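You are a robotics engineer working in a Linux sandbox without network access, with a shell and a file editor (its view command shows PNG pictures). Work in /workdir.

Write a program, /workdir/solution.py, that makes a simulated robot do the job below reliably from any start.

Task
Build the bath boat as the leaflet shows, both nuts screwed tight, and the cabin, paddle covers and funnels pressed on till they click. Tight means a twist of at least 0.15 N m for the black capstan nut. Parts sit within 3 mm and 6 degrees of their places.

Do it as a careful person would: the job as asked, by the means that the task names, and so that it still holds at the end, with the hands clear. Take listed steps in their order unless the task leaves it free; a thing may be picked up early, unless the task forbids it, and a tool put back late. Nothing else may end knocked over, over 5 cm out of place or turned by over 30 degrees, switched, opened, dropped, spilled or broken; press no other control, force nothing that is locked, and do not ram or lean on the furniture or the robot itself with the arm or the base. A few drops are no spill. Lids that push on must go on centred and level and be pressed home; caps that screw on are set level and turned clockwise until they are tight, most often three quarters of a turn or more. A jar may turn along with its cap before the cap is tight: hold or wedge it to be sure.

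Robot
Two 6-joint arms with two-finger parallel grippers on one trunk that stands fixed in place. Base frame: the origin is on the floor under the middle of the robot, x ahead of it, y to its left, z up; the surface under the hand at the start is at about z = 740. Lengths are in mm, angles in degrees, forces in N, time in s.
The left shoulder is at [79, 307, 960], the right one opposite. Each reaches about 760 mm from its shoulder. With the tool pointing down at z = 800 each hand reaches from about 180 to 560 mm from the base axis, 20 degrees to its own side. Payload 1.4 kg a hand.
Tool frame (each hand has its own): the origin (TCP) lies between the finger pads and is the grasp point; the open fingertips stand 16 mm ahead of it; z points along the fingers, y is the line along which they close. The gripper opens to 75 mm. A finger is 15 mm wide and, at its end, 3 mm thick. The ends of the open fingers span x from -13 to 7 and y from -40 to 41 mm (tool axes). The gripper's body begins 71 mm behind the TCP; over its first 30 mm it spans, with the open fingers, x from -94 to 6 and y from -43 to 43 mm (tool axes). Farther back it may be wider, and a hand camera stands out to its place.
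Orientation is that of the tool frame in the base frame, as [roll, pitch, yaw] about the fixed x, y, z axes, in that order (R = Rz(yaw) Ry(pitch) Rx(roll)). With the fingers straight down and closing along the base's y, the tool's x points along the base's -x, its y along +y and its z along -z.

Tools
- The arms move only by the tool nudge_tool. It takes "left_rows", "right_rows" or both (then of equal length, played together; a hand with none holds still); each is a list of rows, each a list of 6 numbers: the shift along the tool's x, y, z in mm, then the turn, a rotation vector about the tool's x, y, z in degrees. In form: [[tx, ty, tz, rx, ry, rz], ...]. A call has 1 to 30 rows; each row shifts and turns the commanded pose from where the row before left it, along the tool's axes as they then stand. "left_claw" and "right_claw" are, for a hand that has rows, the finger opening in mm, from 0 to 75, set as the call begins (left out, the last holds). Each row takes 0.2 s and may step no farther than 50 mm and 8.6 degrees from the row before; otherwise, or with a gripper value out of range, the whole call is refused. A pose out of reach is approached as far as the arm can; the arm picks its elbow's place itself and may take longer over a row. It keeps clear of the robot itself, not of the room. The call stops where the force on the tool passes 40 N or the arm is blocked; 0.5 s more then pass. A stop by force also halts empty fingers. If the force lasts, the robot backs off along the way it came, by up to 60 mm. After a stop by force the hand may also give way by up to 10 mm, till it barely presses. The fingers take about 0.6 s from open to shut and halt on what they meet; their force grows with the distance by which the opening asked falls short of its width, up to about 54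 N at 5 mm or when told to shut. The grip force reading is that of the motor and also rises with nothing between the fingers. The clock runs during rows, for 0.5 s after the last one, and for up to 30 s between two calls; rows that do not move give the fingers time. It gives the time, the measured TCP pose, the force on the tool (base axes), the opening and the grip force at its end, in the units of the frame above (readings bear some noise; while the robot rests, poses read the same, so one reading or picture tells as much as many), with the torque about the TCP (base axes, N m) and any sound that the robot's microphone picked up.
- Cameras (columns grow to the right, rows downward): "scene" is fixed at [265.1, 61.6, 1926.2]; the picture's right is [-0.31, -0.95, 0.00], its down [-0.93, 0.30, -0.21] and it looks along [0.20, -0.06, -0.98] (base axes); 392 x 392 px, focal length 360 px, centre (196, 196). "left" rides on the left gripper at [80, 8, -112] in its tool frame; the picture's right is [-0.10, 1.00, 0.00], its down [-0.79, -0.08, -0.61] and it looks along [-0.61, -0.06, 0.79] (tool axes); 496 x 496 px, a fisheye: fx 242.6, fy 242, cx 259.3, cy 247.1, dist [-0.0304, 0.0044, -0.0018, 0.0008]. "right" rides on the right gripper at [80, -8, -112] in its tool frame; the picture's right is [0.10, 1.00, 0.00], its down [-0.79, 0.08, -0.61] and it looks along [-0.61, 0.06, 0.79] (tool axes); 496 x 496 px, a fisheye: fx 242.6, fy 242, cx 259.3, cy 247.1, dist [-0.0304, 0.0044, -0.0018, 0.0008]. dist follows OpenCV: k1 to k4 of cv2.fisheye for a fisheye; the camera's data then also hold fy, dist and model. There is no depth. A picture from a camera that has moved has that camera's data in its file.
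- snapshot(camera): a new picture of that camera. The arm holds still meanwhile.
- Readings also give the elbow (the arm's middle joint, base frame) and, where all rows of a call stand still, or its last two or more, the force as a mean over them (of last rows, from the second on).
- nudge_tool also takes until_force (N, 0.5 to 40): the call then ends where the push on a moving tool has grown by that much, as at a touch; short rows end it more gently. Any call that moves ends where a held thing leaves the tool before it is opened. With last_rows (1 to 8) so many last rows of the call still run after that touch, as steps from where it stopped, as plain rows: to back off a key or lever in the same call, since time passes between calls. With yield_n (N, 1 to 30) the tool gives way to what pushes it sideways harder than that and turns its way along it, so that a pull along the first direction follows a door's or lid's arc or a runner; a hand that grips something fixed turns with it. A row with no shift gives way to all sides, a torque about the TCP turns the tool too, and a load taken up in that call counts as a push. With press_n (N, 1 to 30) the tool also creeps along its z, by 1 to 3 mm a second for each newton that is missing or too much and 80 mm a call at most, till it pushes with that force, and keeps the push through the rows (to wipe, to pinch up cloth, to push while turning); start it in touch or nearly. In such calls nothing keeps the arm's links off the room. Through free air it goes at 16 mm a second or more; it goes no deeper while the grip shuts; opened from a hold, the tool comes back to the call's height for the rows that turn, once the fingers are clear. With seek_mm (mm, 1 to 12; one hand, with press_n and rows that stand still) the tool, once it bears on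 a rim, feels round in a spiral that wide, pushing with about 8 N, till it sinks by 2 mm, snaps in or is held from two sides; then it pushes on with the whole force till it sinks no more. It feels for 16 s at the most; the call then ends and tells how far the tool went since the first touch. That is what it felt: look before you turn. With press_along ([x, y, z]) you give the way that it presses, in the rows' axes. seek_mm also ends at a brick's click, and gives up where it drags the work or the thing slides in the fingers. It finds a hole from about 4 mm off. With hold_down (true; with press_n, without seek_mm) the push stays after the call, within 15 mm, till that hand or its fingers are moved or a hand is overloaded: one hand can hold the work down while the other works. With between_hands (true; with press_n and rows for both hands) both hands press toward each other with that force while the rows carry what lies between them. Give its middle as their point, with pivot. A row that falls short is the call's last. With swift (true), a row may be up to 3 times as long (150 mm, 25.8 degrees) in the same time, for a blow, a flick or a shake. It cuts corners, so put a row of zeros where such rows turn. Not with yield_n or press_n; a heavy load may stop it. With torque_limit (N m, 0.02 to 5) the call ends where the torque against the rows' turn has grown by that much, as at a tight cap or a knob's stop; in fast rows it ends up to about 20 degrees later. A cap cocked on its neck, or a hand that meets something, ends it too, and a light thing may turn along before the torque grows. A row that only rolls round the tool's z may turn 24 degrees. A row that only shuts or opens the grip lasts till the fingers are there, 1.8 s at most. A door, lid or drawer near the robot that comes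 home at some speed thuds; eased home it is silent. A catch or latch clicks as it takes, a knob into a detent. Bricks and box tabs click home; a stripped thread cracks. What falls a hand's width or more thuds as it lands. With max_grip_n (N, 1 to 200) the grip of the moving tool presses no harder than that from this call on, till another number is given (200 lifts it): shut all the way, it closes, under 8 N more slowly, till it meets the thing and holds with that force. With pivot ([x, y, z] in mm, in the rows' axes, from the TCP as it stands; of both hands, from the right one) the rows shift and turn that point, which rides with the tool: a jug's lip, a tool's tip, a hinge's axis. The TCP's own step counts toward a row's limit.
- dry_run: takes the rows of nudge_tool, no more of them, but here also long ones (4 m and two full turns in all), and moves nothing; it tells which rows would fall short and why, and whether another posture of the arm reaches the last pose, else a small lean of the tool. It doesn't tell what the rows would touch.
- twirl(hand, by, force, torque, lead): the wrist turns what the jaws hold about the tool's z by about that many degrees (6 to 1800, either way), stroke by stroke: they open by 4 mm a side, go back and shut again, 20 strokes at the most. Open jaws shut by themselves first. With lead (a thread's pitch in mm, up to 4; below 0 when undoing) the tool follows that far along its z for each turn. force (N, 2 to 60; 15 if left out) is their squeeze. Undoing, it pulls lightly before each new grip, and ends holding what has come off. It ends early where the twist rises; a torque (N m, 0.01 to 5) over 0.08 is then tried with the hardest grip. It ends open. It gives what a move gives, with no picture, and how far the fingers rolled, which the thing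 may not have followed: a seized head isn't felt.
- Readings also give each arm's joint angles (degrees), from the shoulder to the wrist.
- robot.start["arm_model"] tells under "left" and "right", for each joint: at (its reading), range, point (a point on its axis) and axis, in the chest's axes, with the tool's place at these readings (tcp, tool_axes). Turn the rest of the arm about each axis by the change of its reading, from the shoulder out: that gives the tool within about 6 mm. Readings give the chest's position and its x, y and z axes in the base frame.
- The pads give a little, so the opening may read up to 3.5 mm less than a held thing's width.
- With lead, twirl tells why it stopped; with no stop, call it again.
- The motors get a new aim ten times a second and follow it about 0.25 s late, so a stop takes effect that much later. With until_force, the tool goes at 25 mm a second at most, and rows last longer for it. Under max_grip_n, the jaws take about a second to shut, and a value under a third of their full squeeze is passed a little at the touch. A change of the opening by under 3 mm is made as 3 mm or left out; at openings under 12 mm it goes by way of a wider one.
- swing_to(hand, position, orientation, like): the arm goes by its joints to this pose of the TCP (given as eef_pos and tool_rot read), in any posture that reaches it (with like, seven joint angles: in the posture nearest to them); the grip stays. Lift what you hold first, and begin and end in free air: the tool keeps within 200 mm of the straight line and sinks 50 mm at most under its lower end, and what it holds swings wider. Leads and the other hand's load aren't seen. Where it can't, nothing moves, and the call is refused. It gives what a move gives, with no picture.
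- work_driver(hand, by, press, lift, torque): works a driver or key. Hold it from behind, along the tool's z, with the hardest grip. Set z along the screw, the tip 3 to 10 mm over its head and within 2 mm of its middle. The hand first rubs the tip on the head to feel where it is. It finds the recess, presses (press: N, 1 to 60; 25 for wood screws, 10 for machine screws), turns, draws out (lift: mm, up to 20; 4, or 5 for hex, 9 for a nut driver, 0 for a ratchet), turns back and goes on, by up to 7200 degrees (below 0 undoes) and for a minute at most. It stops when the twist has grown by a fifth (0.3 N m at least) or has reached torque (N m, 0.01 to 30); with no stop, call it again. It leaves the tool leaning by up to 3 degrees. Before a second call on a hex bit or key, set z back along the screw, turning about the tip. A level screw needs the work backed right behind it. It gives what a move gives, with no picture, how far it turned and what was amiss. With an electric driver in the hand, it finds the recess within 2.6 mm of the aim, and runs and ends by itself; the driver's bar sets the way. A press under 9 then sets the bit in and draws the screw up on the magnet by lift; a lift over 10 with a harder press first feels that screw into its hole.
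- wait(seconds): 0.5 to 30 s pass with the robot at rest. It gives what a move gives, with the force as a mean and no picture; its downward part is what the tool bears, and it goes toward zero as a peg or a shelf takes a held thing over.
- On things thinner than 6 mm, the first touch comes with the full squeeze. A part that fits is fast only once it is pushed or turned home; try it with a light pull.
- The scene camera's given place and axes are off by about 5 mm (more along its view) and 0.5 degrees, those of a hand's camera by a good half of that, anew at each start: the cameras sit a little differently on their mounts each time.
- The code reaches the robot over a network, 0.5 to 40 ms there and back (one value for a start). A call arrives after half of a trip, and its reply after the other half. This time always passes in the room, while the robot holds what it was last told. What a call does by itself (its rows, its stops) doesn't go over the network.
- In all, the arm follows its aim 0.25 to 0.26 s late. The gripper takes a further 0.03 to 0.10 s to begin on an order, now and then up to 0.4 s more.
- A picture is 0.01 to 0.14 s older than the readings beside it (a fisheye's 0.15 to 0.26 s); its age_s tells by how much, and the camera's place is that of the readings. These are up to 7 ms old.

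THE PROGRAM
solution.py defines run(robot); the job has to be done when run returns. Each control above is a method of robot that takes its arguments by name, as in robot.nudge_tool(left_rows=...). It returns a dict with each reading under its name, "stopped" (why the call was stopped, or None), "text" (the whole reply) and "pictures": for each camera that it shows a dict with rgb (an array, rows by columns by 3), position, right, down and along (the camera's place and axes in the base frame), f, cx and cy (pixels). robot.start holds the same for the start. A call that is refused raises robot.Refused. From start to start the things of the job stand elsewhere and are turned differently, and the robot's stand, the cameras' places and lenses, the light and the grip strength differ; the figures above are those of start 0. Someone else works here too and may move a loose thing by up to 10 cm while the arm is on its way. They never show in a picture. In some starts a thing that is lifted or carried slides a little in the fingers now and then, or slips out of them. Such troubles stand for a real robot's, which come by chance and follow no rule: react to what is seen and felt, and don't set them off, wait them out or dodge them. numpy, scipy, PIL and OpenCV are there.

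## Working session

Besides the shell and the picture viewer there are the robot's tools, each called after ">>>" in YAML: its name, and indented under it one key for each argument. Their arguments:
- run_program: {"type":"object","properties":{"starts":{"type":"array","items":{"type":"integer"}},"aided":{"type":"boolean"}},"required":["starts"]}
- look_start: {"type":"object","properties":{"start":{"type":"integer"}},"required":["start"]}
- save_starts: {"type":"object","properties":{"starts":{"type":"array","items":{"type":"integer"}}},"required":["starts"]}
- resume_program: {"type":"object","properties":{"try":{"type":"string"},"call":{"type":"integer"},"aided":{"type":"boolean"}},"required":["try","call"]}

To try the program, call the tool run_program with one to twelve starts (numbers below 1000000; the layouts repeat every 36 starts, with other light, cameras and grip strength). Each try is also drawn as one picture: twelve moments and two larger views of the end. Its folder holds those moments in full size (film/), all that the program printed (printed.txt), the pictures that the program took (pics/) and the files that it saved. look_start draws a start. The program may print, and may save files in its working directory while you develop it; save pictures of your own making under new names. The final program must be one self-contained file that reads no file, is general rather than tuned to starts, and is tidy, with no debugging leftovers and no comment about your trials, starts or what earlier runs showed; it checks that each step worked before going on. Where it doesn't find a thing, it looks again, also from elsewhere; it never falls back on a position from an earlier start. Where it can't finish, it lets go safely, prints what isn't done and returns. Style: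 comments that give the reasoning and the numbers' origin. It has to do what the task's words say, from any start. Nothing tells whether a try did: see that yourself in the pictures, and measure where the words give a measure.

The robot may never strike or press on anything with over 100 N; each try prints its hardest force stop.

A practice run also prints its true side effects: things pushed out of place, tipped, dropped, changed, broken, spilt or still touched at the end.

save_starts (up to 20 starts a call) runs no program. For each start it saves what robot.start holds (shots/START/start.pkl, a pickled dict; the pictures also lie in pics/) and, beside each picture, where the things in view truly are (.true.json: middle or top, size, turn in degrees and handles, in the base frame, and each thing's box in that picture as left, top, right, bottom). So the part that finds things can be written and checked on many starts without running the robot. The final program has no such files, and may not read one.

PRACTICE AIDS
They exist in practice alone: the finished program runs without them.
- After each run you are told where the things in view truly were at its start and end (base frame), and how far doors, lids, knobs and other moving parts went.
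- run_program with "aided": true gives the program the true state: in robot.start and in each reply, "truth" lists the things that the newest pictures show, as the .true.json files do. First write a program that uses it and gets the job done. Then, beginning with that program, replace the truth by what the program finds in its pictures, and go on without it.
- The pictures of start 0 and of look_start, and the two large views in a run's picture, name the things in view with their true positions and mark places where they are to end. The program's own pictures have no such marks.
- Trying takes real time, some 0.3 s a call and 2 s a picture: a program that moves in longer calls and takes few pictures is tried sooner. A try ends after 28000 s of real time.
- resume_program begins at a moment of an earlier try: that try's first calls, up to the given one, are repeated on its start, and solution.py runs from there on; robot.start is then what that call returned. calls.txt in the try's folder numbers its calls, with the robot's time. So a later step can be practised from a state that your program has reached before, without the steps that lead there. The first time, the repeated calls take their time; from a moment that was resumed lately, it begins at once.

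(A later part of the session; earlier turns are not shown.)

```bash
cd /workdir && cat src/a_geometry.py src/b_parts.py
```

```text
import cv2
import numpy as np
from scipy.spatial.transform import Rotation

# ------------------------------------------------------------------ geometry
# Poses are 4 x 4 matrices in mm. A twist is (shift in mm, rotation vector in degrees).

RAD = np.pi / 180
UP = np.array([0.0, 0.0, 1.0])


def unit(v):
    v = np.asarray(v, float)
    return v / (np.linalg.norm(v, axis=-1, keepdims=True) + 1e-12)


def rot(vector):
    return cv2.Rodrigues(np.asarray(vector, float) * RAD)[0]


def about(axis, angle):
    """Rotation matrices about axis 0, 1 or 2 for any array of angles."""
    R = np.zeros(np.shape(angle) + (3, 3))
    i, j = (axis + 1) % 3, (axis + 2) % 3
    R[..., axis, axis] = 1
    R[..., i, i] = R[..., j, j] = np.cos(np.multiply(angle, RAD))
    R[..., j, i] = np.sin(np.multiply(angle, RAD))
    R[..., i, j] = -R[..., j, i]
    return R


def rotvec(R):
    return Rotation.from_matrix(R[:3, :3]).as_rotvec(degrees=True)


def frame(R=None, p=(0, 0, 0)):
    R = np.eye(3) if R is None else R[..., :3, :3]
    T = np.zeros(np.broadcast_shapes(R.shape[:-2], np.shape(p)[:-1]) + (4, 4))
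    T[..., :3, :3], T[..., :3, 3], T[..., 3, 3] = R, p, 1
    return T


def shift(x=0.0, y=0.0, z=0.0):
    return frame(None, (x, y, z))


def turn(x=0.0, y=0.0, z=0.0):
    return frame(rot((x, y, z)))


def inv(T):
    return frame(T[:3, :3].T, -T[:3, :3].T @ T[:3, 3])


def apply(T, points):
    """Points moved by a pose, or by each of a stack of poses."""
    return np.asarray(points, float) @ np.swapaxes(T[..., :3, :3], -1, -2) + (T[:3, 3] if T.ndim == 2 else T[:, None, :3, 3])


def twisted(T, twist):
    """T, shifted and turned about its own origin along the outer frame's axes."""
    return frame(rot(twist[3:]) @ T[:3, :3], T[:3, 3] + twist[:3])


def twist_to(A, B):
    return np.r_[B[:3, 3] - A[:3, 3], rotvec(B[:3, :3] @ A[:3, :3].T)]


def lever(offset):
    """Maps a body's twist about one point to its twist about the point that lies offset from it."""
    G = np.eye(6)
    G[:3, 3:] = np.cross(np.eye(3), offset).T * RAD
    return G


def both(R):
    """Turns both halves of a twist into other axes."""
    return np.kron(np.eye(2), R[:3, :3])


def raised(T, height):
    return shift(z=height) @ T


def heading(v):
    return np.degrees(np.arctan2(v[1], v[0]))


def wrap(angle):
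    return (angle + 180) % 360 - 180


def angle_between(a, b):
    return np.degrees(np.arccos(np.clip(unit(a) @ unit(b), -1, 1)))


def cross(a, b):
    return np.stack([a[..., 1] * b[..., 2] - a[..., 2] * b[..., 1], a[..., 2] * b[..., 0] - a[..., 0] * b[..., 2],
                     a[..., 0] * b[..., 1] - a[..., 1] * b[..., 0]], -1)


# -------------------------------------------------------------------- shapes

(TABLE, BLUE, BROWN, ORANGE, YELLOW, TEAL, GREEN, RED, PURPLE, WHITE, CREAM, STEEL, BLACK, WOOD, PANE,
 STRIPED, HAND, GLARE) = range(18)
UNKNOWN = -1


class Shape:
    """A union of convex solids. A hole cuts the solids that were added before it.

    Besides the solids (for ray casting) it holds points along its sharp edges and
    along the axes of its round parts, from which the outline in a picture follows.
    """

    def __init__(self, spacing=1.0):
        self.spacing = spacing
        self.solids, self.edges, self.tubes, self.corners = [], [], [], []

    def _along(self, a, b):
        n = max(1, int(round(np.linalg.norm(b - a) / self.spacing)))
        return np.c_[a + np.outer((np.arange(n) + 0.5) / n, b - a), np.tile(unit(b - a), (n, 1))]

    def loft(self, low, high, colour, T=np.eye(4)):
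        """The convex solid between two polygons with matching corners."""
        low, high = apply(T, low), apply(T, high)
        middle = np.r_[low, high].mean(0)
        n = len(low)
        faces = [low[:3], high[:3]] + [(low[i - 1], low[i], (high[i - 1] + high[i]) / 2) for i in range(n)]
        planes = []
        for a, b, c in faces:
            normal = unit(np.cross(b - a, c - a))
            normal = normal * np.sign(normal @ (a - middle))
            planes.append(np.r_[normal, normal @ a])
        self.solids.append((np.array(planes), None, colour))
        for i in range(n):
            self.edges += [self._along(low[i - 1], low[i]), self._along(high[i - 1], high[i]),
                           self._along(low[i], high[i])]
        if colour is not None:
            self.corners += [low, high]
        return self

    def prism(self, outline, z0, z1, colour, T=np.eye(4)):
        return self.loft([(x, y, z0) for x, y in outline], [(x, y, z1) for x, y in outline], colour, T)

    def box(self, x0, x1, y0, y1, z0, z1, colour, T=np.eye(4)):
        return self.prism([(x0, y0), (x1, y0), (x1, y1), (x0, y1)], z0, z1, colour, T)

    def cylinder(self, x, y, radius, z0, z1, colour, T=np.eye(4), outlined=True):
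        a, b = apply(T, [(x, y, z0), (x, y, z1)])
        axis = unit(b - a)
        self.solids.append((np.array([np.r_[axis, axis @ b], np.r_[-axis, -axis @ a]]), np.r_[a, axis, radius], colour))
        n = max(12, int(round(2 * np.pi * radius / self.spacing)))
        phi = (np.arange(n) + 0.5) * 2 * np.pi / n
        out = np.c_[np.cos(phi), np.sin(phi), 0 * phi] @ T[:3, :3].T
        if outlined:
            self.edges += [np.c_[end + radius * out, np.cross(axis, out)] for end in (a, b)]
        if colour is not None:
            self.corners += [end + radius * out[::max(1, n // 12)] for end in (a, b)]
            if outlined:
                line = self._along(a, b)
                self.tubes.append(np.c_[line, np.full(len(line), radius)])
        return self

    def torus(self, radius, thickness, z, colour):
        for angle in range(0, 360, 20):
            self.cylinder(radius, 0, thickness - 0.15, -2.6, 2.6, colour, shift(z=z) @ turn(z=angle) @ turn(x=90), False)
        phi = np.linspace(0, 2 * np.pi, 90, endpoint=False)
        self.tubes.append(np.c_[radius * np.cos(phi), radius * np.sin(phi), 0 * phi + z,
                                -np.sin(phi), np.cos(phi), 0 * phi, 0 * phi + thickness])
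        return self

    def finish(self, prune=True):
        self.planes = np.vstack([s[0] for s in self.solids])
        self.first = np.cumsum([0] + [len(s[0]) for s in self.solids[:-1]])
        self.round = [i for i, s in enumerate(self.solids) if s[1] is not None]
        self.axes = np.array([self.solids[i][1] for i in self.round]).reshape(-1, 7)
        self.colours = np.array([UNKNOWN if s[2] is None else s[2] for s in self.solids])
        self.holes = np.flatnonzero(self.colours == UNKNOWN)
        self.corners = np.vstack(self.corners)
        self.low, self.high = self.corners.min(0), self.corners.max(0)
        self.middle = (self.low + self.high) / 2
        self.radius = np.linalg.norm(self.corners - self.middle, axis=1).max()
        self.tubes = np.vstack(self.tubes) if self.tubes else np.zeros((0, 7))
        self.edges = np.vstack(self.edges) if self.edges else np.zeros((0, 6))
        # Probe round each edge: it is real unless the material there is absent, solid or flat.
        tangent = self.edges[:, 3:]
        u = unit(cross(tangent, np.array([[0.31, 0.53, 0.79]])))
        v = cross(tangent, u)
        ring = np.array([self.material(self.edges[:, :3] + 0.2 * (np.cos(a) * u + np.sin(a) * v))
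                         for a in np.arange(16) * np.pi / 8])
        filled = (ring != UNKNOWN).sum(0)
        painted = (np.where(ring == UNKNOWN, 99, ring).min(0) != ring.max(0)) & (filled > 0)
        real = (filled > 0) & (filled < 16) & ((filled != 8) | painted)
        self.concave = (filled > 8) & ~painted
        if prune:
            self.edges, self.concave = self.edges[real], self.concave[real]
        self.real = real
        return self

    def material(self, points):
        """The colour at each point, UNKNOWN outside."""
        inside = np.maximum.reduceat(points @ self.planes[:, :3].T - self.planes[:, 3], self.first, axis=1) < 0
        for i, (*a, radius) in zip(self.round, self.axes):
            inside[:, i] &= np.linalg.norm(cross(points - a[:3], np.array([a[3:]])), axis=1) < radius
        last = inside.shape[1] - 1 - np.argmax(inside[:, ::-1], axis=1)
        return np.where(inside.any(1), self.colours[last], UNKNOWN)

    def cast(self, origin, rays):
        """Distance to the first surface along each unit ray, and the colour there."""
        slope = rays @ self.planes[:, :3].T
        slope[np.abs(slope) < 1e-9] = 1e-9
        t = (self.planes[:, 3] - self.planes[:, :3] @ origin) / slope
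        near = np.maximum.reduceat(np.where(slope < 0, t, 0), self.first, axis=1)
        far = np.minimum.reduceat(np.where(slope > 0, t, np.inf), self.first, axis=1)
        if self.round:
            axis = self.axes[:, 3:6]
            offset = origin - self.axes[:, :3]
            offset = offset - axis * (offset * axis).sum(1, keepdims=True)
            a, b = 1 - (rays @ axis.T) ** 2 + 1e-9, rays @ offset.T
            disc = b * b - a * ((offset ** 2).sum(1) - self.axes[:, 6] ** 2)
            root = np.sqrt(np.maximum(disc, 0))
            near[:, self.round] = np.maximum(near[:, self.round], (-b - root) / a)
            far[:, self.round] = np.where(disc > 0, np.minimum(far[:, self.round], (-b + root) / a), -1)
        hit = near.copy()
        for h in list(self.holes) * (2 if len(self.holes) > 1 else 1):
            part = hit[:, :h]
            np.copyto(part, far[:, h:h + 1], where=(part >= near[:, h:h + 1] - 1e-6) & (part < far[:, h:h + 1]))
        hit[hit >= far] = np.inf
        hit[:, self.holes] = np.inf
        which = hit.argmin(1)
        distance = hit[np.arange(len(rays)), which]
        # A face seen at under 11 degrees mirrors its surroundings instead of showing its own colour.
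        glancing = ((t == distance[:, None]) & (np.abs(slope) < 0.19)).any(1)
        return distance, np.where(np.isfinite(distance), np.where(glancing, GLARE, self.colours[which]), UNKNOWN)

    def outline(self, eye, stride=1):
        """Candidate edge points and tangents as seen from eye: sharp edges and the limbs of round parts."""
        centre, tangent, radius = self.tubes[::stride, :3], self.tubes[::stride, 3:6], self.tubes[::stride, 6:]
        to_eye = eye - centre
        to_eye = to_eye - tangent * (to_eye * tangent).sum(1, keepdims=True)
        lean = np.minimum(radius / (np.linalg.norm(to_eye, axis=1, keepdims=True) + 1e-9), 1)
        to_eye = unit(to_eye)
        side = cross(tangent, to_eye) * np.sqrt(1 - lean ** 2)
        limbs = [centre + radius * (lean * to_eye + sign * side) for sign in (1, -1)]
        return (np.vstack([self.edges[::stride, :3]] + limbs), np.vstack([self.edges[::stride, 3:], tangent, tangent]),
                np.r_[self.concave[::stride], np.zeros(2 * len(centre), bool)])


def cast_scene(bodies, rays):
    """Ray casting from the camera's origin into bodies, a list of (shape, pose in the camera's frame)."""
    distance, colour, owner = np.full(len(rays), np.inf), np.full(len(rays), UNKNOWN), np.full(len(rays), -1)
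    for k, (shape, T) in enumerate(bodies):
        middle = apply(T, shape.middle)
        close = np.flatnonzero(middle @ middle - np.maximum(rays @ middle, 0) ** 2 < (shape.radius + 1) ** 2)
        if len(close):
            d, c = shape.cast(-T[:3, :3].T @ T[:3, 3], rays[close] @ T[:3, :3])
            nearer = d < distance[close]
            i = close[nearer]
            distance[i], colour[i], owner[i] = d[nearer], c[nearer], k
    return distance, colour, owner
from a_geometry import *

# --------------------------------------------------------------------- parts
# All dimensions were measured in close-up pictures. Each part has its origin in the middle of
# its underside (the wheels: on their axle), with x towards the bow and z up as in the finished boat.

PLAN = [(-150, 37), (85, 37), (115, 28), (137.4, 13.8), (150, 0), (137.4, -13.8), (115, -28), (85, -37), (-150, -37)]
INSIDE = [(-146, 33), (84.4, 33), (113.3, 24.3), (134.8, 10.7), (144.6, 0), (134.8, -10.7), (113.3, -24.3), (84.4, -33),
          (-146, -33)]
RIM, DECK, CABIN, ROOF = 38.4, 4.5, 35.0, 4.6   # heights
POSTS, PEGS = (-86.0, 74.0), (-31.0, -3.0)      # x of the hull's threaded posts and of the cabin's pegs


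def hull_shape():
    s = Shape(1.5).prism(PLAN, 0, RIM, BLUE).box(-184, -150, -6.7, 6.7, 26, RIM, BLUE).prism(INSIDE, 3.2, RIM, None)
    s.box(-178, -154, -2.5, 2.5, 26, RIM, None).box(-14, -6, 33, 37, 26.2, RIM, None).box(-14, -6, -37, -33, 26.2, RIM, None)
    s.box(2.7, 60, -12.7, 12.7, 3.2, 8.6, BLUE).box(5.5, 57.2, -9.9, 9.9, 3.2, 8.6, None)
    for x in POSTS:
        s.cylinder(x, 0, 6.8, 3.2, 37.8, BLUE).cylinder(x, 0, 3.6, 37.8, 59.2, BLUE)
    return s.finish()


def deck_shape():
    s = Shape(1.5).prism(PLAN, 0, DECK, BROWN).box(-47, 37, -15, 15, DECK, 17, BROWN).cylinder(-127, 0, 5.2, DECK, 19.3, BROWN)
    s.cylinder(112, 0, 7.3, DECK, 18.5, BROWN).cylinder(112, 0, 4.1, DECK, 18.5, None)
    for x, y, post in ((-25.2, 29.3, POSTS[0]), (4.8, 29.3, POSTS[1])):
        s.cylinder(x, y, 2.6, DECK, 13.1, BROWN).cylinder(x, -y, 2.6, DECK, 13.1, BROWN).cylinder(post, 0, 4.3, 0, DECK, None)
    return s.finish()


def hand_shapes(opening):
    """The fingers, and the gripper's body as far as it hides things from the camera."""
    fingers = Shape(1.5)
    sections = ((16, -5.9, 6.3, 2.7), (-11, -25.9, 6.6, 7.3), (-45.8, -46, 6.7, 21.5), (-57, -65, 9.5, 22.4))
    for side in (1, -1):
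        rings = [[(x, side * (opening / 2 + y), z) for x, y in ((back, 0), (front, 0), (front, thick), (back, thick))]
                 for z, back, front, thick in sections]
        for low, high in zip(rings, rings[1:]):
            fingers.loft(low, high, HAND)
    return fingers.finish()


HAND_BODY = Shape(20).box(-94, 9, -62, 62, -240, -54, HAND).finish()
```

```bash
cd /workdir && cat src/c_vision.py
```

```text
from a_geometry import *

# -------------------------------------------------------------------- vision

TABLE_Z = 740.0
TABLE_RGB = np.array([170.0, 150.0, 123.0])   # pictures are scaled so that the table has this colour

# Per colour: chroma (red - green, blue - green, both over the brightness), its spread,
# and the range of brightness relative to the table's.
PAINT = {
    TABLE: ((0.135, -0.18), 0.05, (0.3, 1.5)), BLUE: ((-0.45, 0.68), 0.2, (0.1, 1.2)),
    BROWN: ((0.6, -0.42), 0.1, (0.15, 1.1)), ORANGE: ((0.88, -0.55), 0.14, (0.25, 1.3)),
    YELLOW: ((0.36, -0.9), 0.14, (0.3, 1.4)), TEAL: ((-0.9, -0.18), 0.2, (0.1, 1.1)),
    GREEN: ((-0.8, -0.85), 0.2, (0.12, 1.2)), RED: ((1.55, -0.1), 0.25, (0.15, 1.2)),
    PURPLE: ((0.52, 0.85), 0.2, (0.15, 1.0)), WHITE: ((0.06, -0.08), 0.05, (0.45, 1.8)),
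    CREAM: ((0.12, -0.24), 0.06, (0.4, 1.7)), STEEL: ((0.06, -0.08), 0.05, (0.35, 1.5)),
    BLACK: ((0.06, -0.06), 0.12, (0.03, 0.48)), WOOD: ((0.42, -0.36), 0.08, (0.2, 1.2)),
    PANE: ((-0.25, 0.15), 0.25, (0.08, 0.6)), HAND: ((0.06, -0.06), 0.12, (0.03, 0.5)),
}
SATURATED = (BLUE, BROWN, ORANGE, YELLOW, TEAL, GREEN, RED, PURPLE)


def chroma(rgb):
    light = rgb.mean(-1) + 3
    return (rgb[..., 0] - rgb[..., 1]) / light, (rgb[..., 2] - rgb[..., 1]) / light, light / TABLE_RGB.mean()


def likeness(features, colour):
    """0 to 1: how well pixels match a colour. Sheen pales a saturated colour towards grey."""
    if colour == GLARE:
        return np.full(features[0].shape, 0.8)
    if colour == STRIPED:
        return np.maximum(likeness(features, RED), likeness(features, WHITE))
    u, v, light = features
    (cu, cv), spread, (darkest, brightest) = PAINT[colour]
    amount = 1.0
    if colour in SATURATED:
        amount = np.clip((u * cu + v * cv) / (cu * cu + cv * cv), 0.6, 1.35)
    off = ((u - amount * cu) ** 2 + (v - amount * cv) ** 2) / spread ** 2
    off = off + (np.maximum(np.maximum(darkest - light, light - brightest), 0) / 0.08) ** 2
    return 1 / (1 + off * off / 8)


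class Picture:
    """One picture with its lens. self.T is the camera's pose (x right, y down, z ahead)."""

    def __init__(self, data):
        self.focal = np.array([data['f'], data.get('fy', data['f'])], float)
        self.centre = np.array([data['cx'], data['cy']], float)
        self.dist = np.array(data['dist'], float) if 'dist' in data else None
        axes = Rotation.from_matrix(np.c_[data['right'], data['down'], data['along']]).as_matrix()
        self.T = frame(axes, data['position'])
        self.raw = np.asarray(data['rgb'])
        self.size = self.raw.shape[0]
        self.rgb = self.raw.astype(np.float32) * (TABLE_RGB / self.table_colour()).astype(np.float32)
        self.maps = {}

    def table_colour(self):
        pixels = self.raw[::4, ::4].reshape(-1, 3).astype(float)
        u, v, light = chroma(pixels)
        guess = np.array(PAINT[TABLE][0])
        for radius in (0.12, 0.07, 0.05):
            near = (np.hypot(u - guess[0], v - guess[1]) < radius) & (light > 0.45)
            if near.sum() < 200:
                return TABLE_RGB
            guess = np.array([np.median(u[near]), np.median(v[near])])
        return np.median(pixels[near], axis=0)

    def project(self, X):
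        """Pixels of points given in the camera's frame."""
        if self.dist is None:
            return self.centre + self.focal * X[..., :2] / np.maximum(X[..., 2:], 1e-3)
        r = np.hypot(X[..., 0], X[..., 1]) + 1e-9
        theta = np.arctan2(r, X[..., 2])
        t2, k = np.minimum(theta * theta, 2), self.dist
        return self.centre + self.focal * X[..., :2] * (theta * (1 + t2 * (k[0] + t2 * (k[1] + t2 * (k[2] + t2 * k[3])))) / r)[..., None]

    def rays(self, pixels):
        xy = (np.asarray(pixels, float) - self.centre) / self.focal
        if self.dist is None:
            return unit(np.concatenate([xy, np.ones_like(xy[..., :1])], -1))
        bent = np.linalg.norm(xy, axis=-1, keepdims=True) + 1e-9
        theta, k = bent, self.dist
        for _ in range(5):
            t2 = theta * theta
            theta = bent / (1 + t2 * (k[0] + t2 * (k[1] + t2 * (k[2] + t2 * k[3]))))
        return np.concatenate([xy * np.sin(theta) / bent, np.cos(theta)], -1)

    def shows(self, pixels, margin=5):
        inside = (pixels.min(-1) > margin) & (pixels.max(-1) < self.size - 1 - margin)
        if self.dist is not None:
            inside &= np.linalg.norm(pixels - self.centre, axis=-1) < 252 - margin   # the fisheye's circle
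        return inside

    def sample(self, pixels, image=None):
        flat = pixels.reshape(len(pixels), -1, 2).astype(np.float32)
        image = self.rgb if image is None else image
        values = cv2.remap(image, flat, None, cv2.INTER_LINEAR, borderMode=cv2.BORDER_REPLICATE)
        return values.reshape(pixels.shape[:-1] + image.shape[2:])

    def likeness(self, colour):
        if colour not in self.maps:
            if 'chroma' not in self.maps:
                self.maps['chroma'] = chroma(cv2.GaussianBlur(self.rgb, (0, 0), 0.7))
            self.maps[colour] = likeness(self.maps['chroma'], colour).astype(np.float32)
        return self.maps[colour]


class Edges:
    """The edge points of a shape that a picture should show, with the colours on both sides."""

    def __init__(self, picture, shape, T, others=(), spacing=1.5):
        scale = picture.focal[0] / max(np.linalg.norm(apply(T, shape.middle)), 90)
        stride = max(1, int(spacing / (scale * shape.spacing)))
        point, tangent, concave = shape.outline(-T[:3, :3].T @ T[:3, 3], stride)
        P = apply(T, point)
        keep = picture.shows(picture.project(P)) & (P[:, 2] > 5)
        bodies = [(shape, T)] + list(others)
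        distance = np.linalg.norm(P, axis=1)
        keep[keep] = cast_scene(bodies, unit(P[keep]))[0] > distance[keep] - 0.7
        point, tangent, concave, P, distance = point[keep], tangent[keep], concave[keep], P[keep], distance[keep]
        pixel = picture.project(P)
        along = picture.project(P + 0.1 * tangent @ T[:3, :3].T) - pixel
        length = np.linalg.norm(along, axis=1) * 10 * shape.spacing * stride
        normal = unit(along)[:, ::-1] * [1, -1]
        probes = picture.rays(np.vstack([pixel + s * normal for s in (-0.25, 0.25, -1.8, 1.8)]))
        depth, colour, owner = (x.reshape(4, -1) for x in cast_scene(bodies, probes))
        # Drop points that something nearer borders on, those that aren't on this shape's skin,
        # and creases so close to a border that the picture can't show the two apart.
        keep = ~((owner > 0) & (depth < distance - 2)).any(0) & (owner[:2] == 0).any(0)
        keep &= (colour[0] != colour[1]) | ((colour[2] == colour[0]) & (colour[3] == colour[0]))
        keep &= (colour[0] == colour[1]) | (colour[2] != colour[3])
        solid = (colour != UNKNOWN) & (colour != GLARE)
        colour = colour[2:]
        keep &= solid[:2].any(0) & solid[2:].any(0)
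        self.point, self.tangent, self.colour = point[keep], tangent[keep], colour[:, keep]
        self.border = (self.colour[0] != self.colour[1]) & (self.colour != GLARE).all(0)
        self.weight = (np.minimum(length, 6) * np.where(concave, 0.25, 1))[keep] * np.where(self.border, 1, 0.6)
        self.place(picture, T)

    def place(self, picture, T):
        P, tangent = apply(T, self.point), self.tangent @ T[:3, :3].T
        self.pixel = picture.project(P)
        self.normal = unit(picture.project(P + 0.1 * tangent) - self.pixel)[:, ::-1] * [1, -1]
        across = unit(cross(P, tangent))
        gain = 10 * ((picture.project(P + 0.1 * across) - self.pixel) * self.normal).sum(1, keepdims=True)
        self.jacobian = gain * np.c_[across, cross(P - T[:3, 3], across) * RAD]

    def search(self, picture, reach):
        """For each point, the offset (px) of the best edge along its normal and a 0 to 1 trust in it."""
        step = 0.5 if reach < 5 else 1.0
        lag = int(round(2 / step))
        s = np.arange(-int(reach / step) - lag, int(reach / step) + lag + 1) * step
        line = self.pixel[:, None] + s[:, None] * self.normal[:, None]
        aside = 0.7 * self.normal[:, None, ::-1] * [1, -1]
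        profile = (picture.sample(line + aside) + picture.sample(line - aside)) / 2
        features = chroma(profile)
        like = np.zeros((2,) + profile.shape[:2])
        for colour in set(self.colour.ravel()) - {UNKNOWN}:
            rows = (self.colour == colour).any(0)
            match = np.zeros(profile.shape[:2])
            match[rows] = likeness([f[rows] for f in features], colour)
            for side in (0, 1):
                like[side] += match * (self.colour[side] == colour)[:, None]
                free = (self.colour[side] == UNKNOWN) & (self.colour[1 - side] == colour)
                like[side][free] = 1 - (0.85 if colour in SATURATED else 0.5) * match[free]
        fits = (0.08 + like[0][:, :-2 * lag]) * (0.08 + like[1][:, 2 * lag:])
        # Shadow and shading scale a colour. The direction in colour space that best tells the two sides
        # apart (Fisher's) therefore discounts both, and a shadow beside an edge doesn't shift it.
        before, after = profile[:, :-2 * lag], profile[:, 2 * lag:]
        direction = after - before
        spread_a, spread_b = 0.1 * before, 0.1 * after
        noise = 5.0 ** 2
        aa, bb, ab = noise + (spread_a ** 2).sum(-1), noise + (spread_b ** 2).sum(-1), (spread_a * spread_b).sum(-1)
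        da, db, det = (direction * spread_a).sum(-1), (direction * spread_b).sum(-1), aa * bb - ab * ab
        direction = (direction - spread_a * ((bb * da - ab * db) / det)[..., None]
                     - spread_b * ((aa * db - ab * da) / det)[..., None]) / noise
        direction /= np.sqrt(np.maximum((direction * (after - before)).sum(-1), 1e-6))[..., None]
        half = max(1, lag // 2)
        slope = profile[:, 2 * half:] - profile[:, :-2 * half]
        n = fits.shape[1]
        left, mid, right = ((slope[:, lag - half + k:lag - half + k + n] * direction).sum(-1) for k in (-1, 0, 1))
        peak = (mid >= left) & (mid > right) & (mid > 0)
        strength = np.where(peak, mid * mid / (mid * mid + np.where(self.border, 1.0, 0.25)[:, None]), 0) * fits
        s = s[lag:-lag]
        best = np.argmax(strength * np.exp(-0.5 * (s / (0.7 * reach)) ** 2), axis=1)
        rows = np.arange(len(best))
        left, mid, right = left[rows, best], mid[rows, best], right[rows, best]
        fraction = np.clip(0.5 * (right - left) / np.maximum(2 * mid - left - right, 1e-6), -0.5, 0.5)
        return s[best] + step * fraction, np.minimum(strength[rows, best], 1)


class Fit:
    """A pose in the camera's frame, its information matrix and the share of the outline that matched."""

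    def __init__(self, T, information, score, length):
        self.T, self.information, self.score, self.length = T, information, score, length


def fit_pose(picture, shape, T, prior, others=(), reaches=(6, 4, 2.5, 2), anchor=None, spacing=1.5):
    """Pull a shape's outline onto the picture's edges. prior is the information that ties it to anchor."""
    anchor = T if anchor is None else anchor
    edges = None
    for k, reach in enumerate(reaches):
        if edges is None or k == len(reaches) - 1 or moved > 1.5:
            edges, moved = Edges(picture, shape, T, others, spacing if reach < 5 else max(spacing, 3)), 0
        else:
            edges.place(picture, T)
        if len(edges.point) < 8:
            return Fit(T, np.zeros((6, 6)), 0.0, 0.0)
        offset, trust = edges.search(picture, reach)
        if reach > 5:   # from afar only borders between colours can be told apart
            trust = trust * edges.border
        J, step = edges.jacobian, np.zeros(6)
        for width in np.geomspace(0.6 * reach, max(0.45, 0.18 * reach), 6):
            # Edge errors are about 0.4 px and alike over some 8 px of outline.
            weight = edges.weight * trust / (1 + ((offset - J @ step) / width) ** 2) ** 1.5 / (8 * 0.4 ** 2)
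            information = (J.T * weight) @ J
            step = np.linalg.solve(information + prior + 1e-6 * np.eye(6),
                                   J.T @ (weight * offset) + prior @ twist_to(T, anchor))
        moved += np.abs(J @ step).max()
        T = twisted(T, step)
    good = trust * np.exp(-0.5 * ((offset - J @ step) / 0.7) ** 2)
    weight = edges.weight * np.where(edges.border, 1, 0.35)
    return Fit(T, information, float(weight @ good / weight.sum()), float(weight.sum()))


def slide_match(picture, shape, T, reach, others=()):
    """Slide the outline over the colour map by up to reach px; returns the best score and the pose for it."""
    edges = Edges(picture, shape, T, others, 4)
    use = edges.border
    if use.sum() < 6:
        return -1.0, T
    step = 1 if reach < 10 else 2
    grid = np.stack(np.meshgrid(*[np.arange(-reach, reach + 1, step)] * 2), -1).reshape(-1, 2)
    total = np.zeros(len(grid))
    for side, sign in ((0, -1), (1, 1)):
        for colour in set(edges.colour[side][use]) - {UNKNOWN}:
            rows = use & (edges.colour[side] == colour)
            at, out = edges.pixel[rows, None] + grid, 1.8 * sign * edges.normal[rows, None]
            like = picture.likeness(colour)
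            total += edges.weight[rows] @ (picture.sample(at + out, like) - picture.sample(at - out, like))
    total /= edges.weight[use].sum()
    best = np.argmax(total - 0.1 * (grid ** 2).sum(1) / reach ** 2)
    here = edges.pixel[use].mean(0)
    a, b = picture.rays(np.array([here, here + grid[best]]))
    return float(total[best]), frame(rot(np.cross(a, b) / RAD)) @ T


def search_pose(picture, shape, T, covariance, others=()):
    """fit_pose, searching as widely as the covariance of the expected pose T calls for."""
    edges = Edges(picture, shape, T, others, 6)
    if len(edges.point) < 4:
        return Fit(T, np.zeros((6, 6)), 0.0, 0.0)
    reach = min(2.5 * np.sqrt(((edges.jacobian @ covariance) * edges.jacobian).sum(1).max()), 40)
    reaches = [r for r in (32, 20, 12, 7, 4.5) if r < 1.5 * reach] + [3, 2, 2]
    return fit_pose(picture, shape, T, np.linalg.inv(covariance), others, reaches)
```

```bash
cd /workdir && cat src/d_arm.py src/e_world.py
```

```text
from a_geometry import *

# ----------------------------------------------------------------------- arm
# Link lengths and joint ranges are those of robot.start["arm_model"]. The joints are yaw, shoulder,
# elbow, wrist pitch, wrist yaw and roll, with the right arm's signs for both arms.

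UPPER_ARM, FOREARM, CRANK, WRIST = 264.0, 252.2, 13.76, 74.0
WRIST_TO_TCP = np.array([44.0, 0.0, 166.0])
DOWN = np.diag([-1.0, 1.0, -1.0])
# Inside the ranges by some degrees; the elbow also keeps off straight, and off folding the hand onto the arm.
LOWEST, HIGHEST = np.array([-100, -40, 22, -85, 8, -115]), np.array([100, 112, 148, 85, 172, 115])
STIFFNESS = np.array([1.4, 1.4, 1.4, 0.175, 0.175, 0.175])   # N m per degree: the readings while pressing
YAW_PLAY = 0.17   # degrees by which the arm trails its yaw motor, as the hand's camera shows
PARKED = np.array([0.0, -8, 95, 80, 90, 0])


class Setback(Exception):
    """A step didn't come out as planned; the caller looks again and starts it anew."""


class Arm:
    """One arm. Joint readings are called q; pose() and the moves use true poses, by way of the calibration."""

    def __init__(self, robot, side):
        self.robot, self.side, self.sign = robot, side, 1 if side == 'left' else -1
        model, chest = robot.start['arm_model'][side], np.array(robot.start['chest position'])
        self.shoulder = chest + [model['point'][0][0], model['point'][0][1], model['point'][1][2]]
        # Six joint offsets, then the sag of the links in degrees per 100 mm of lever; the World refines them.
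        self.calibration = np.array([0, 0, 0, 0, 0, 0, 0.1, 0.3, 0.4, 0.8, 1.2])
        self.wobble = np.zeros(6)   # what the calibration leaves unexplained at the present pose
        self.lag = np.array([[0.3, 0.7, 0.5, 0.55, 0.45, 0.3]] * 2)   # friction's dead band, backward and forward
        self.play, self.travelled, self.held, self.heard = 0.0, 0.0, None, ''
        self.q = self.inverse(self.read_pose(robot.start))
        self.read(robot.start)
        self.command = self.q
        picture = robot.start['pictures'][side]
        axes = Rotation.from_matrix(np.c_[picture['right'], picture['down'], picture['along']]).as_matrix()
        self.mount = inv(self.read_pose(robot.start)) @ frame(axes, picture['position'])

    # ---- kinematics

    def chain(self, q):
        """The tool's pose, and a point on and the direction of each joint's axis."""
        Z, pitch = about(2, q[..., 0]), q[..., 1] + q[..., 2] + q[..., 3]
        points = [self.shoulder + 0 * Z[..., 0], self.shoulder + 20 * Z[..., 0]]
        for length, angle in ((UPPER_ARM, q[..., 1]), (FOREARM, q[..., 1] + q[..., 2] - CRANK), (WRIST, pitch)):
            points.append(points[-1] + length * (Z @ about(1, angle))[..., 2])
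        wrist = Z @ about(1, pitch)
        R = wrist @ about(0, q[..., 4] - 90) @ about(2, q[..., 5])
        axes = [Z[..., 2], Z[..., 1], Z[..., 1], Z[..., 1], wrist[..., 0], R[..., 2]]
        return frame(R, points[-1] + R @ WRIST_TO_TCP), np.stack(points + points[-1:], -2), np.stack(axes, -2)

    def forward(self, q):
        return self.chain(q)[0]

    def inverse(self, T):
        """Joints for a pose or a stack of poses. Out of reach, the elbow comes out straight."""
        R = T[..., :3, :3]
        W = T[..., :3, 3] - R @ WRIST_TO_TCP - self.shoulder
        yaw = np.arctan2(W[..., 1], W[..., 0]) / RAD
        R = about(2, -yaw) @ R
        pitch = np.arctan2(R[..., 0, 2], R[..., 2, 2]) % (2 * np.pi)
        out, up = np.hypot(W[..., 0], W[..., 1]) - 20 - WRIST * np.sin(pitch), W[..., 2] - WRIST * np.cos(pitch)
        bend = np.arccos(np.clip((out ** 2 + up ** 2 - UPPER_ARM ** 2 - FOREARM ** 2) / (2 * UPPER_ARM * FOREARM), -1, 1))
        shoulder = (np.arctan2(out, up) - np.arctan2(FOREARM * np.sin(bend), UPPER_ARM + FOREARM * np.cos(bend))) / RAD
        elbow = bend / RAD + CRANK
        return np.stack([yaw, shoulder, elbow, pitch / RAD - shoulder - elbow, 90 - np.arcsin(R[..., 1, 2].clip(-1, 1)) / RAD,
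                         np.arctan2(R[..., 1, 0], R[..., 1, 1]) / RAD], -1)

    def jacobian(self, q, point=None):
        """The twist of the TCP (or of a point that rides with the tool) per degree of each joint."""
        T, points, axes = self.chain(q)
        return np.vstack([cross(axes, (T[:3, 3] if point is None else point) - points).T * RAD, axes.T])

    def error_terms(self, q):
        """The matrix that turns the calibration into true minus read joint angles."""
        T, points, axes = self.chain(q)
        hand = T[..., :3, 3] - T[..., :3, :3] @ [44.0, 0, 120]
        moments = -cross(axes, hand[..., None, :] - points)[..., 2] / 100
        terms = np.zeros(q.shape + (11,))
        terms[..., :6] = np.eye(6)
        terms[..., 1, 7] = UPPER_ARM * np.sin(q[..., 1] * RAD) / 100
        for joint, column in ((1, 6), (2, 8), (3, 9), (4, 10)):
            terms[..., joint, column] = moments[..., joint]
        return terms

    def true_joints(self, q):
        return q + self.error_terms(q) @ self.calibration

    def joints_for(self, T):
        """The readings at which the tool truly is at T."""
        true = self.inverse(T)
        q = true - self.error_terms(true) @ self.calibration
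        return true - self.error_terms(q) @ self.calibration

    @staticmethod
    def margin(q):
        return np.minimum(q - LOWEST, HIGHEST - q).min(-1)

    def pose(self):
        return twisted(self.forward(self.true_joints(self.q) + self.play * np.eye(6)[0]), self.wobble)

    # ---- calls

    def read_pose(self, reply):
        return frame(Rotation.from_euler('xyz', reply[self.side + '_tool_rot'], degrees=True).as_matrix(),
                     reply[self.side + '_eef_pos'])

    def read(self, reply):
        q = self.inverse(self.read_pose(reply))
        self.play = np.clip(self.play - (q - self.q)[0], -YAW_PLAY, YAW_PLAY)
        self.travelled += np.abs(q - self.q).max()
        self.q, self.opening, self.reply = q, reply[self.side + '_grip_width'], reply
        self.force = np.array(reply.get(self.side + '_mean force', reply[self.side + '_force']))

    def swing(self, q):
        """Go by the joints. This sets the commanded pose outright, so it also brings my copy of it in step."""
        T = self.forward(q)
        self.read(self.robot.swing_to(hand=self.side, position=T[:3, 3].tolist(),
                                      orientation=Rotation.from_matrix(T[:3, :3]).as_euler('xyz', degrees=True).tolist()))
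        self.command = self.q if self.reply['stopped'] else q

    def follow(self, path, claw=None, speed=1.0, **options):
        """Lead the command through a list of joint angles. Raises Setback if the robot cuts the call short."""
        steps = [self.command]
        for q in path:
            a, n = steps[-1], 1
            while True:
                part = a + (q - a) * np.linspace(0, 1, n + 1)[:, None]
                T = self.forward(part)
                far = np.linalg.norm(np.diff(T[:, :3, 3], axis=0), axis=1).max() / 48
                turned = np.arccos(np.clip(((T[1:, :3, :3] * T[:-1, :3, :3]).sum((1, 2)).min() - 1) / 2, -1, 1)) / RAD / 8.3
                if max(far, turned) <= speed:
                    break
                n = max(n + 1, int(n * max(far, turned) / speed))
            steps += list(part[1:])
        T = self.forward(np.array(steps))
        rows = [np.r_[D[:3, 3], rotvec(D)].tolist() for D in (inv(a) @ b for a, b in zip(T, T[1:]))]
        if claw is not None:
            options[self.side + '_claw'] = float(np.clip(claw, 0, 75))
        for i in range(0, len(rows), 30):
            self.read(self.robot.nudge_tool(**{self.side + '_rows': rows[i:i + 30]}, **options))
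            self.command = steps[min(i + 30, len(rows))]
            if self.reply['stopped']:
                self.command = self.q
                raise Setback(self.reply['stopped'])
            if 'as far as the arm can' in self.reply['text']:
                self.swing(self.q)
                raise Setback('the arm fell short')
        lead = self.command - self.q
        if np.abs(np.array(steps)[:, 0] - self.q[0]).max() > 2:   # after a long way the last direction decides
            self.play = -YAW_PLAY * np.clip(lead[0] / 0.15, -1, 1)

    def grip(self, opening, **options):
        self.follow([self.command], claw=opening, **options)

    # ---- moves

    def aim(self, T):
        """Like joints_for, but allowing for the wobble and the yaw's play: for goals close by."""
        q = self.joints_for(twisted(T, -self.wobble))
        way = q[0] - self.q[0] - self.play
        q[0] -= self.play if abs(way) < 0.04 else -YAW_PLAY * np.sign(way)
        return q

    def step_to(self, T, point=None, slack=0.15, learn=True, **options):
        """One straight move. Each joint that has to move is led by its dead band; the others are left alone."""
        here = self.pose()
        twist = twist_to(here, T)
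        n = int(max(np.linalg.norm(twist[:3]) / 12, np.linalg.norm(twist[3:]) / 4)) + 1
        path = [self.aim(twisted(here, twist * (i + 1) / n)) for i in range(n)]
        if self.margin(np.array(path)).min() < -3:
            raise Setback('out of reach')
        worth = np.maximum(np.linalg.norm(self.jacobian(self.q, point)[:3], axis=0), 1.5)   # mm per degree
        start, before, lead, commands = self.q, self.q, self.command - self.q, []
        for q in path:
            moves = np.abs(q - before) * worth > slack
            lead = np.where(moves, np.where(q > before, self.lag[1], -self.lag[0]), lead)
            before = np.where(moves, q, before)
            commands.append(before + lead)
        self.follow(commands + commands[-1:], **options)
        if learn:   # a joint that was told to move ends at the edge of its dead band
            for j in np.flatnonzero(before != start):
                way = int(lead[j] > 0)
                seen = (self.command - self.q)[j] * np.sign(lead[j])
                self.lag[way, j] = np.clip(0.25 * self.lag[way, j] + 0.75 * seen, 0.1, 1.5)

    def settle(self, T, tolerance=1.0, point=(0, 0, 10), turn_tolerance=1.0, tries=5):
        """Bring the tool to T, judged at a point given in the tool's frame."""
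        goal = apply(T, point)
        for _ in range(tries):
            here = self.pose()
            miss = apply(here, point) - goal
            if (np.linalg.norm(miss * [1, 1, 0.6]) < tolerance
                    and np.linalg.norm(twist_to(here, T)[3:]) < turn_tolerance):
                return
            self.step_to(T, goal, slack=0.4 * tolerance)
from b_parts import *
from c_vision import *
from d_arm import *

# --------------------------------------------------------------------- world


class Thing:
    """A body with a pose: in the base frame, or in the tool's frame while an arm holds it."""

    def __init__(self, name, shape):
        self.name, self.shape = name, shape
        self.T, self.holder, self.states = None, None, None

    def pose(self):
        return self.holder.pose() @ self.T if self.holder else self.T


class World:
    """A Kalman filter over the arms' calibration and the poses of all things.

    Every outline that is fitted in a picture refines the thing's pose and the arm's calibration
    together. The state is kept in the arms and things themselves; here lives its covariance.
    """

    WOBBLE = np.array([0.6, 0.6, 0.6, 0.15, 0.15, 0.15])     # what the arm model leaves over
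    FIT_ERROR = np.array([0.15, 0.15, 0.4, 0.35, 0.35, 0.2])  # what blur and shading do to a fit, camera axes

    def __init__(self, robot, things):
        self.robot, self.things = robot, things
        self.arms = [Arm(robot, side) for side in ('left', 'right')]
        spread = []
        for arm in self.arms:   # per arm: calibration (11), camera mount (6), wobble (6)
            arm.states = len(spread) + np.arange(23)
            spread += [1.5, 1.5, 1.5, 2.5, 2.5, 3.5, 0.2, 0.3, 0.3, 0.4, 0.5, 2.5, 2.5, 2.5, 0.2, 0.2, 0.2, *self.WOBBLE]
        for thing in things:
            thing.states = len(spread) + np.arange(6)
            spread += [0.0] * 6
        self.P = np.diag(np.square(spread))
        self.fingers = {}

    # ---- bookkeeping

    def place(self, thing, T, spread, holder=None):
        """Set a thing's pose afresh, with the spread of its twist."""
        thing.T, thing.holder = T, holder
        self.P[thing.states] = self.P[:, thing.states] = 0
        self.loosen(thing, spread)

    def loosen(self, thing, spread):
        self.P[thing.states, thing.states] += np.square(spread)

    def tie(self, thing, base, T, spread):
        """Set a thing's pose to one that shares the errors of the thing it sits on."""
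        thing.T, thing.holder = T, None
        G = lever(T[:3, 3] - base.T[:3, 3])
        self.P[thing.states] = G @ self.P[base.states]
        self.P[:, thing.states] = self.P[:, base.states] @ G.T
        self.loosen(thing, spread)

    def jostle(self, things, mm, degrees):
        """Allow for these things having slid on the table as one."""
        G = np.zeros((len(self.P), 6))
        for thing in things:
            G[thing.states] = lever(thing.T[:3, 3] - things[0].T[:3, 3]) * [mm, mm, 0, 0, 0, degrees]
        self.P += G @ G.T

    def correct(self, change):
        for arm in self.arms:
            arm.calibration = arm.calibration + change[arm.states[:11]]
            arm.mount = twisted(arm.mount, change[arm.states[11:17]])
            arm.wobble = arm.wobble + change[arm.states[17:]]
        for thing in self.things:
            if thing.T is not None:
                thing.T = twisted(thing.T, change[thing.states])

    # ---- seeing

    def look(self, arm):
        picture = Picture(self.robot.snapshot(camera=arm.side)['pictures'][arm.side])
        # The wobble is renewed over some five degrees of joint travel.
        kept, states = min(np.exp(-arm.travelled / 5), 0.95), arm.states[17:]
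        arm.wobble, arm.travelled = arm.wobble * kept, 0.0
        self.P[states] *= kept
        self.P[:, states] *= kept
        self.P[states, states] += (1 - kept ** 2) * self.WOBBLE ** 2
        opening = round(arm.opening)
        if opening not in self.fingers:
            self.fingers[opening] = hand_shapes(opening)
        picture.arm, picture.fingers, picture.q, picture.play = arm, self.fingers[opening], arm.q, arm.play
        picture.T = arm.pose() @ arm.mount
        return picture

    def bodies(self, picture, without=None):
        """All that may hide something in a picture, with poses in the camera's frame."""
        tool, base = inv(picture.arm.mount), inv(picture.T)
        return [(picture.fingers, tool), (HAND_BODY, tool)] + [
            (thing.shape, base @ thing.pose()) for thing in self.things if thing.T is not None and thing is not without]

    def sensitivity(self, arm, thing, T):
        """How the pose T of a thing in the arm's camera changes with the state. No thing: the fingers."""
        H, tool, to_camera = np.zeros((6, len(self.P))), arm.pose(), inv(arm.mount)
        place = apply(arm.mount, T[:3, 3])
        H[:, arm.states[11:17]] = -both(to_camera) @ lever(place - arm.mount[:3, 3])
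        if thing is not None and thing.holder is arm:
            H[:, thing.states] = both(to_camera)
        elif thing is not None:
            H[:, thing.states] = both(to_camera @ inv(tool))
            H[:, arm.states[17:]] = -H[:, thing.states] @ lever(tool[:3, :3] @ place)
            H[:, arm.states[:11]] = H[:, arm.states[17:]] @ arm.jacobian(arm.q) @ arm.error_terms(arm.q)
        return H

    def observe(self, picture, thing=None, enough=0.5):
        """Fit a thing (or the fingers) in the newest picture and learn from it. Returns the fit, if it is good."""
        arm = picture.arm
        if thing is None:
            shape, T, others = picture.fingers, inv(arm.mount), [(HAND_BODY, inv(arm.mount))]
        else:
            shape, T, others = thing.shape, inv(picture.T) @ thing.pose(), self.bodies(picture, thing)
        H = self.sensitivity(arm, thing, T)
        S = H @ self.P @ H.T + np.diag(self.FIT_ERROR ** 2)
        fit = search_pose(picture, shape, T, S, others)
        self.last = fit
        if fit.score < enough or fit.length < 25:
            return None
        prior = np.linalg.inv(S)
        gain = self.P @ H.T @ prior
        self.correct(gain @ twist_to(T, fit.T))
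        self.P -= gain @ (S - np.linalg.inv(prior + fit.information)) @ gain.T
        self.P = (self.P + self.P.T) / 2
        picture.T = arm.pose() @ arm.mount
        return fit
```

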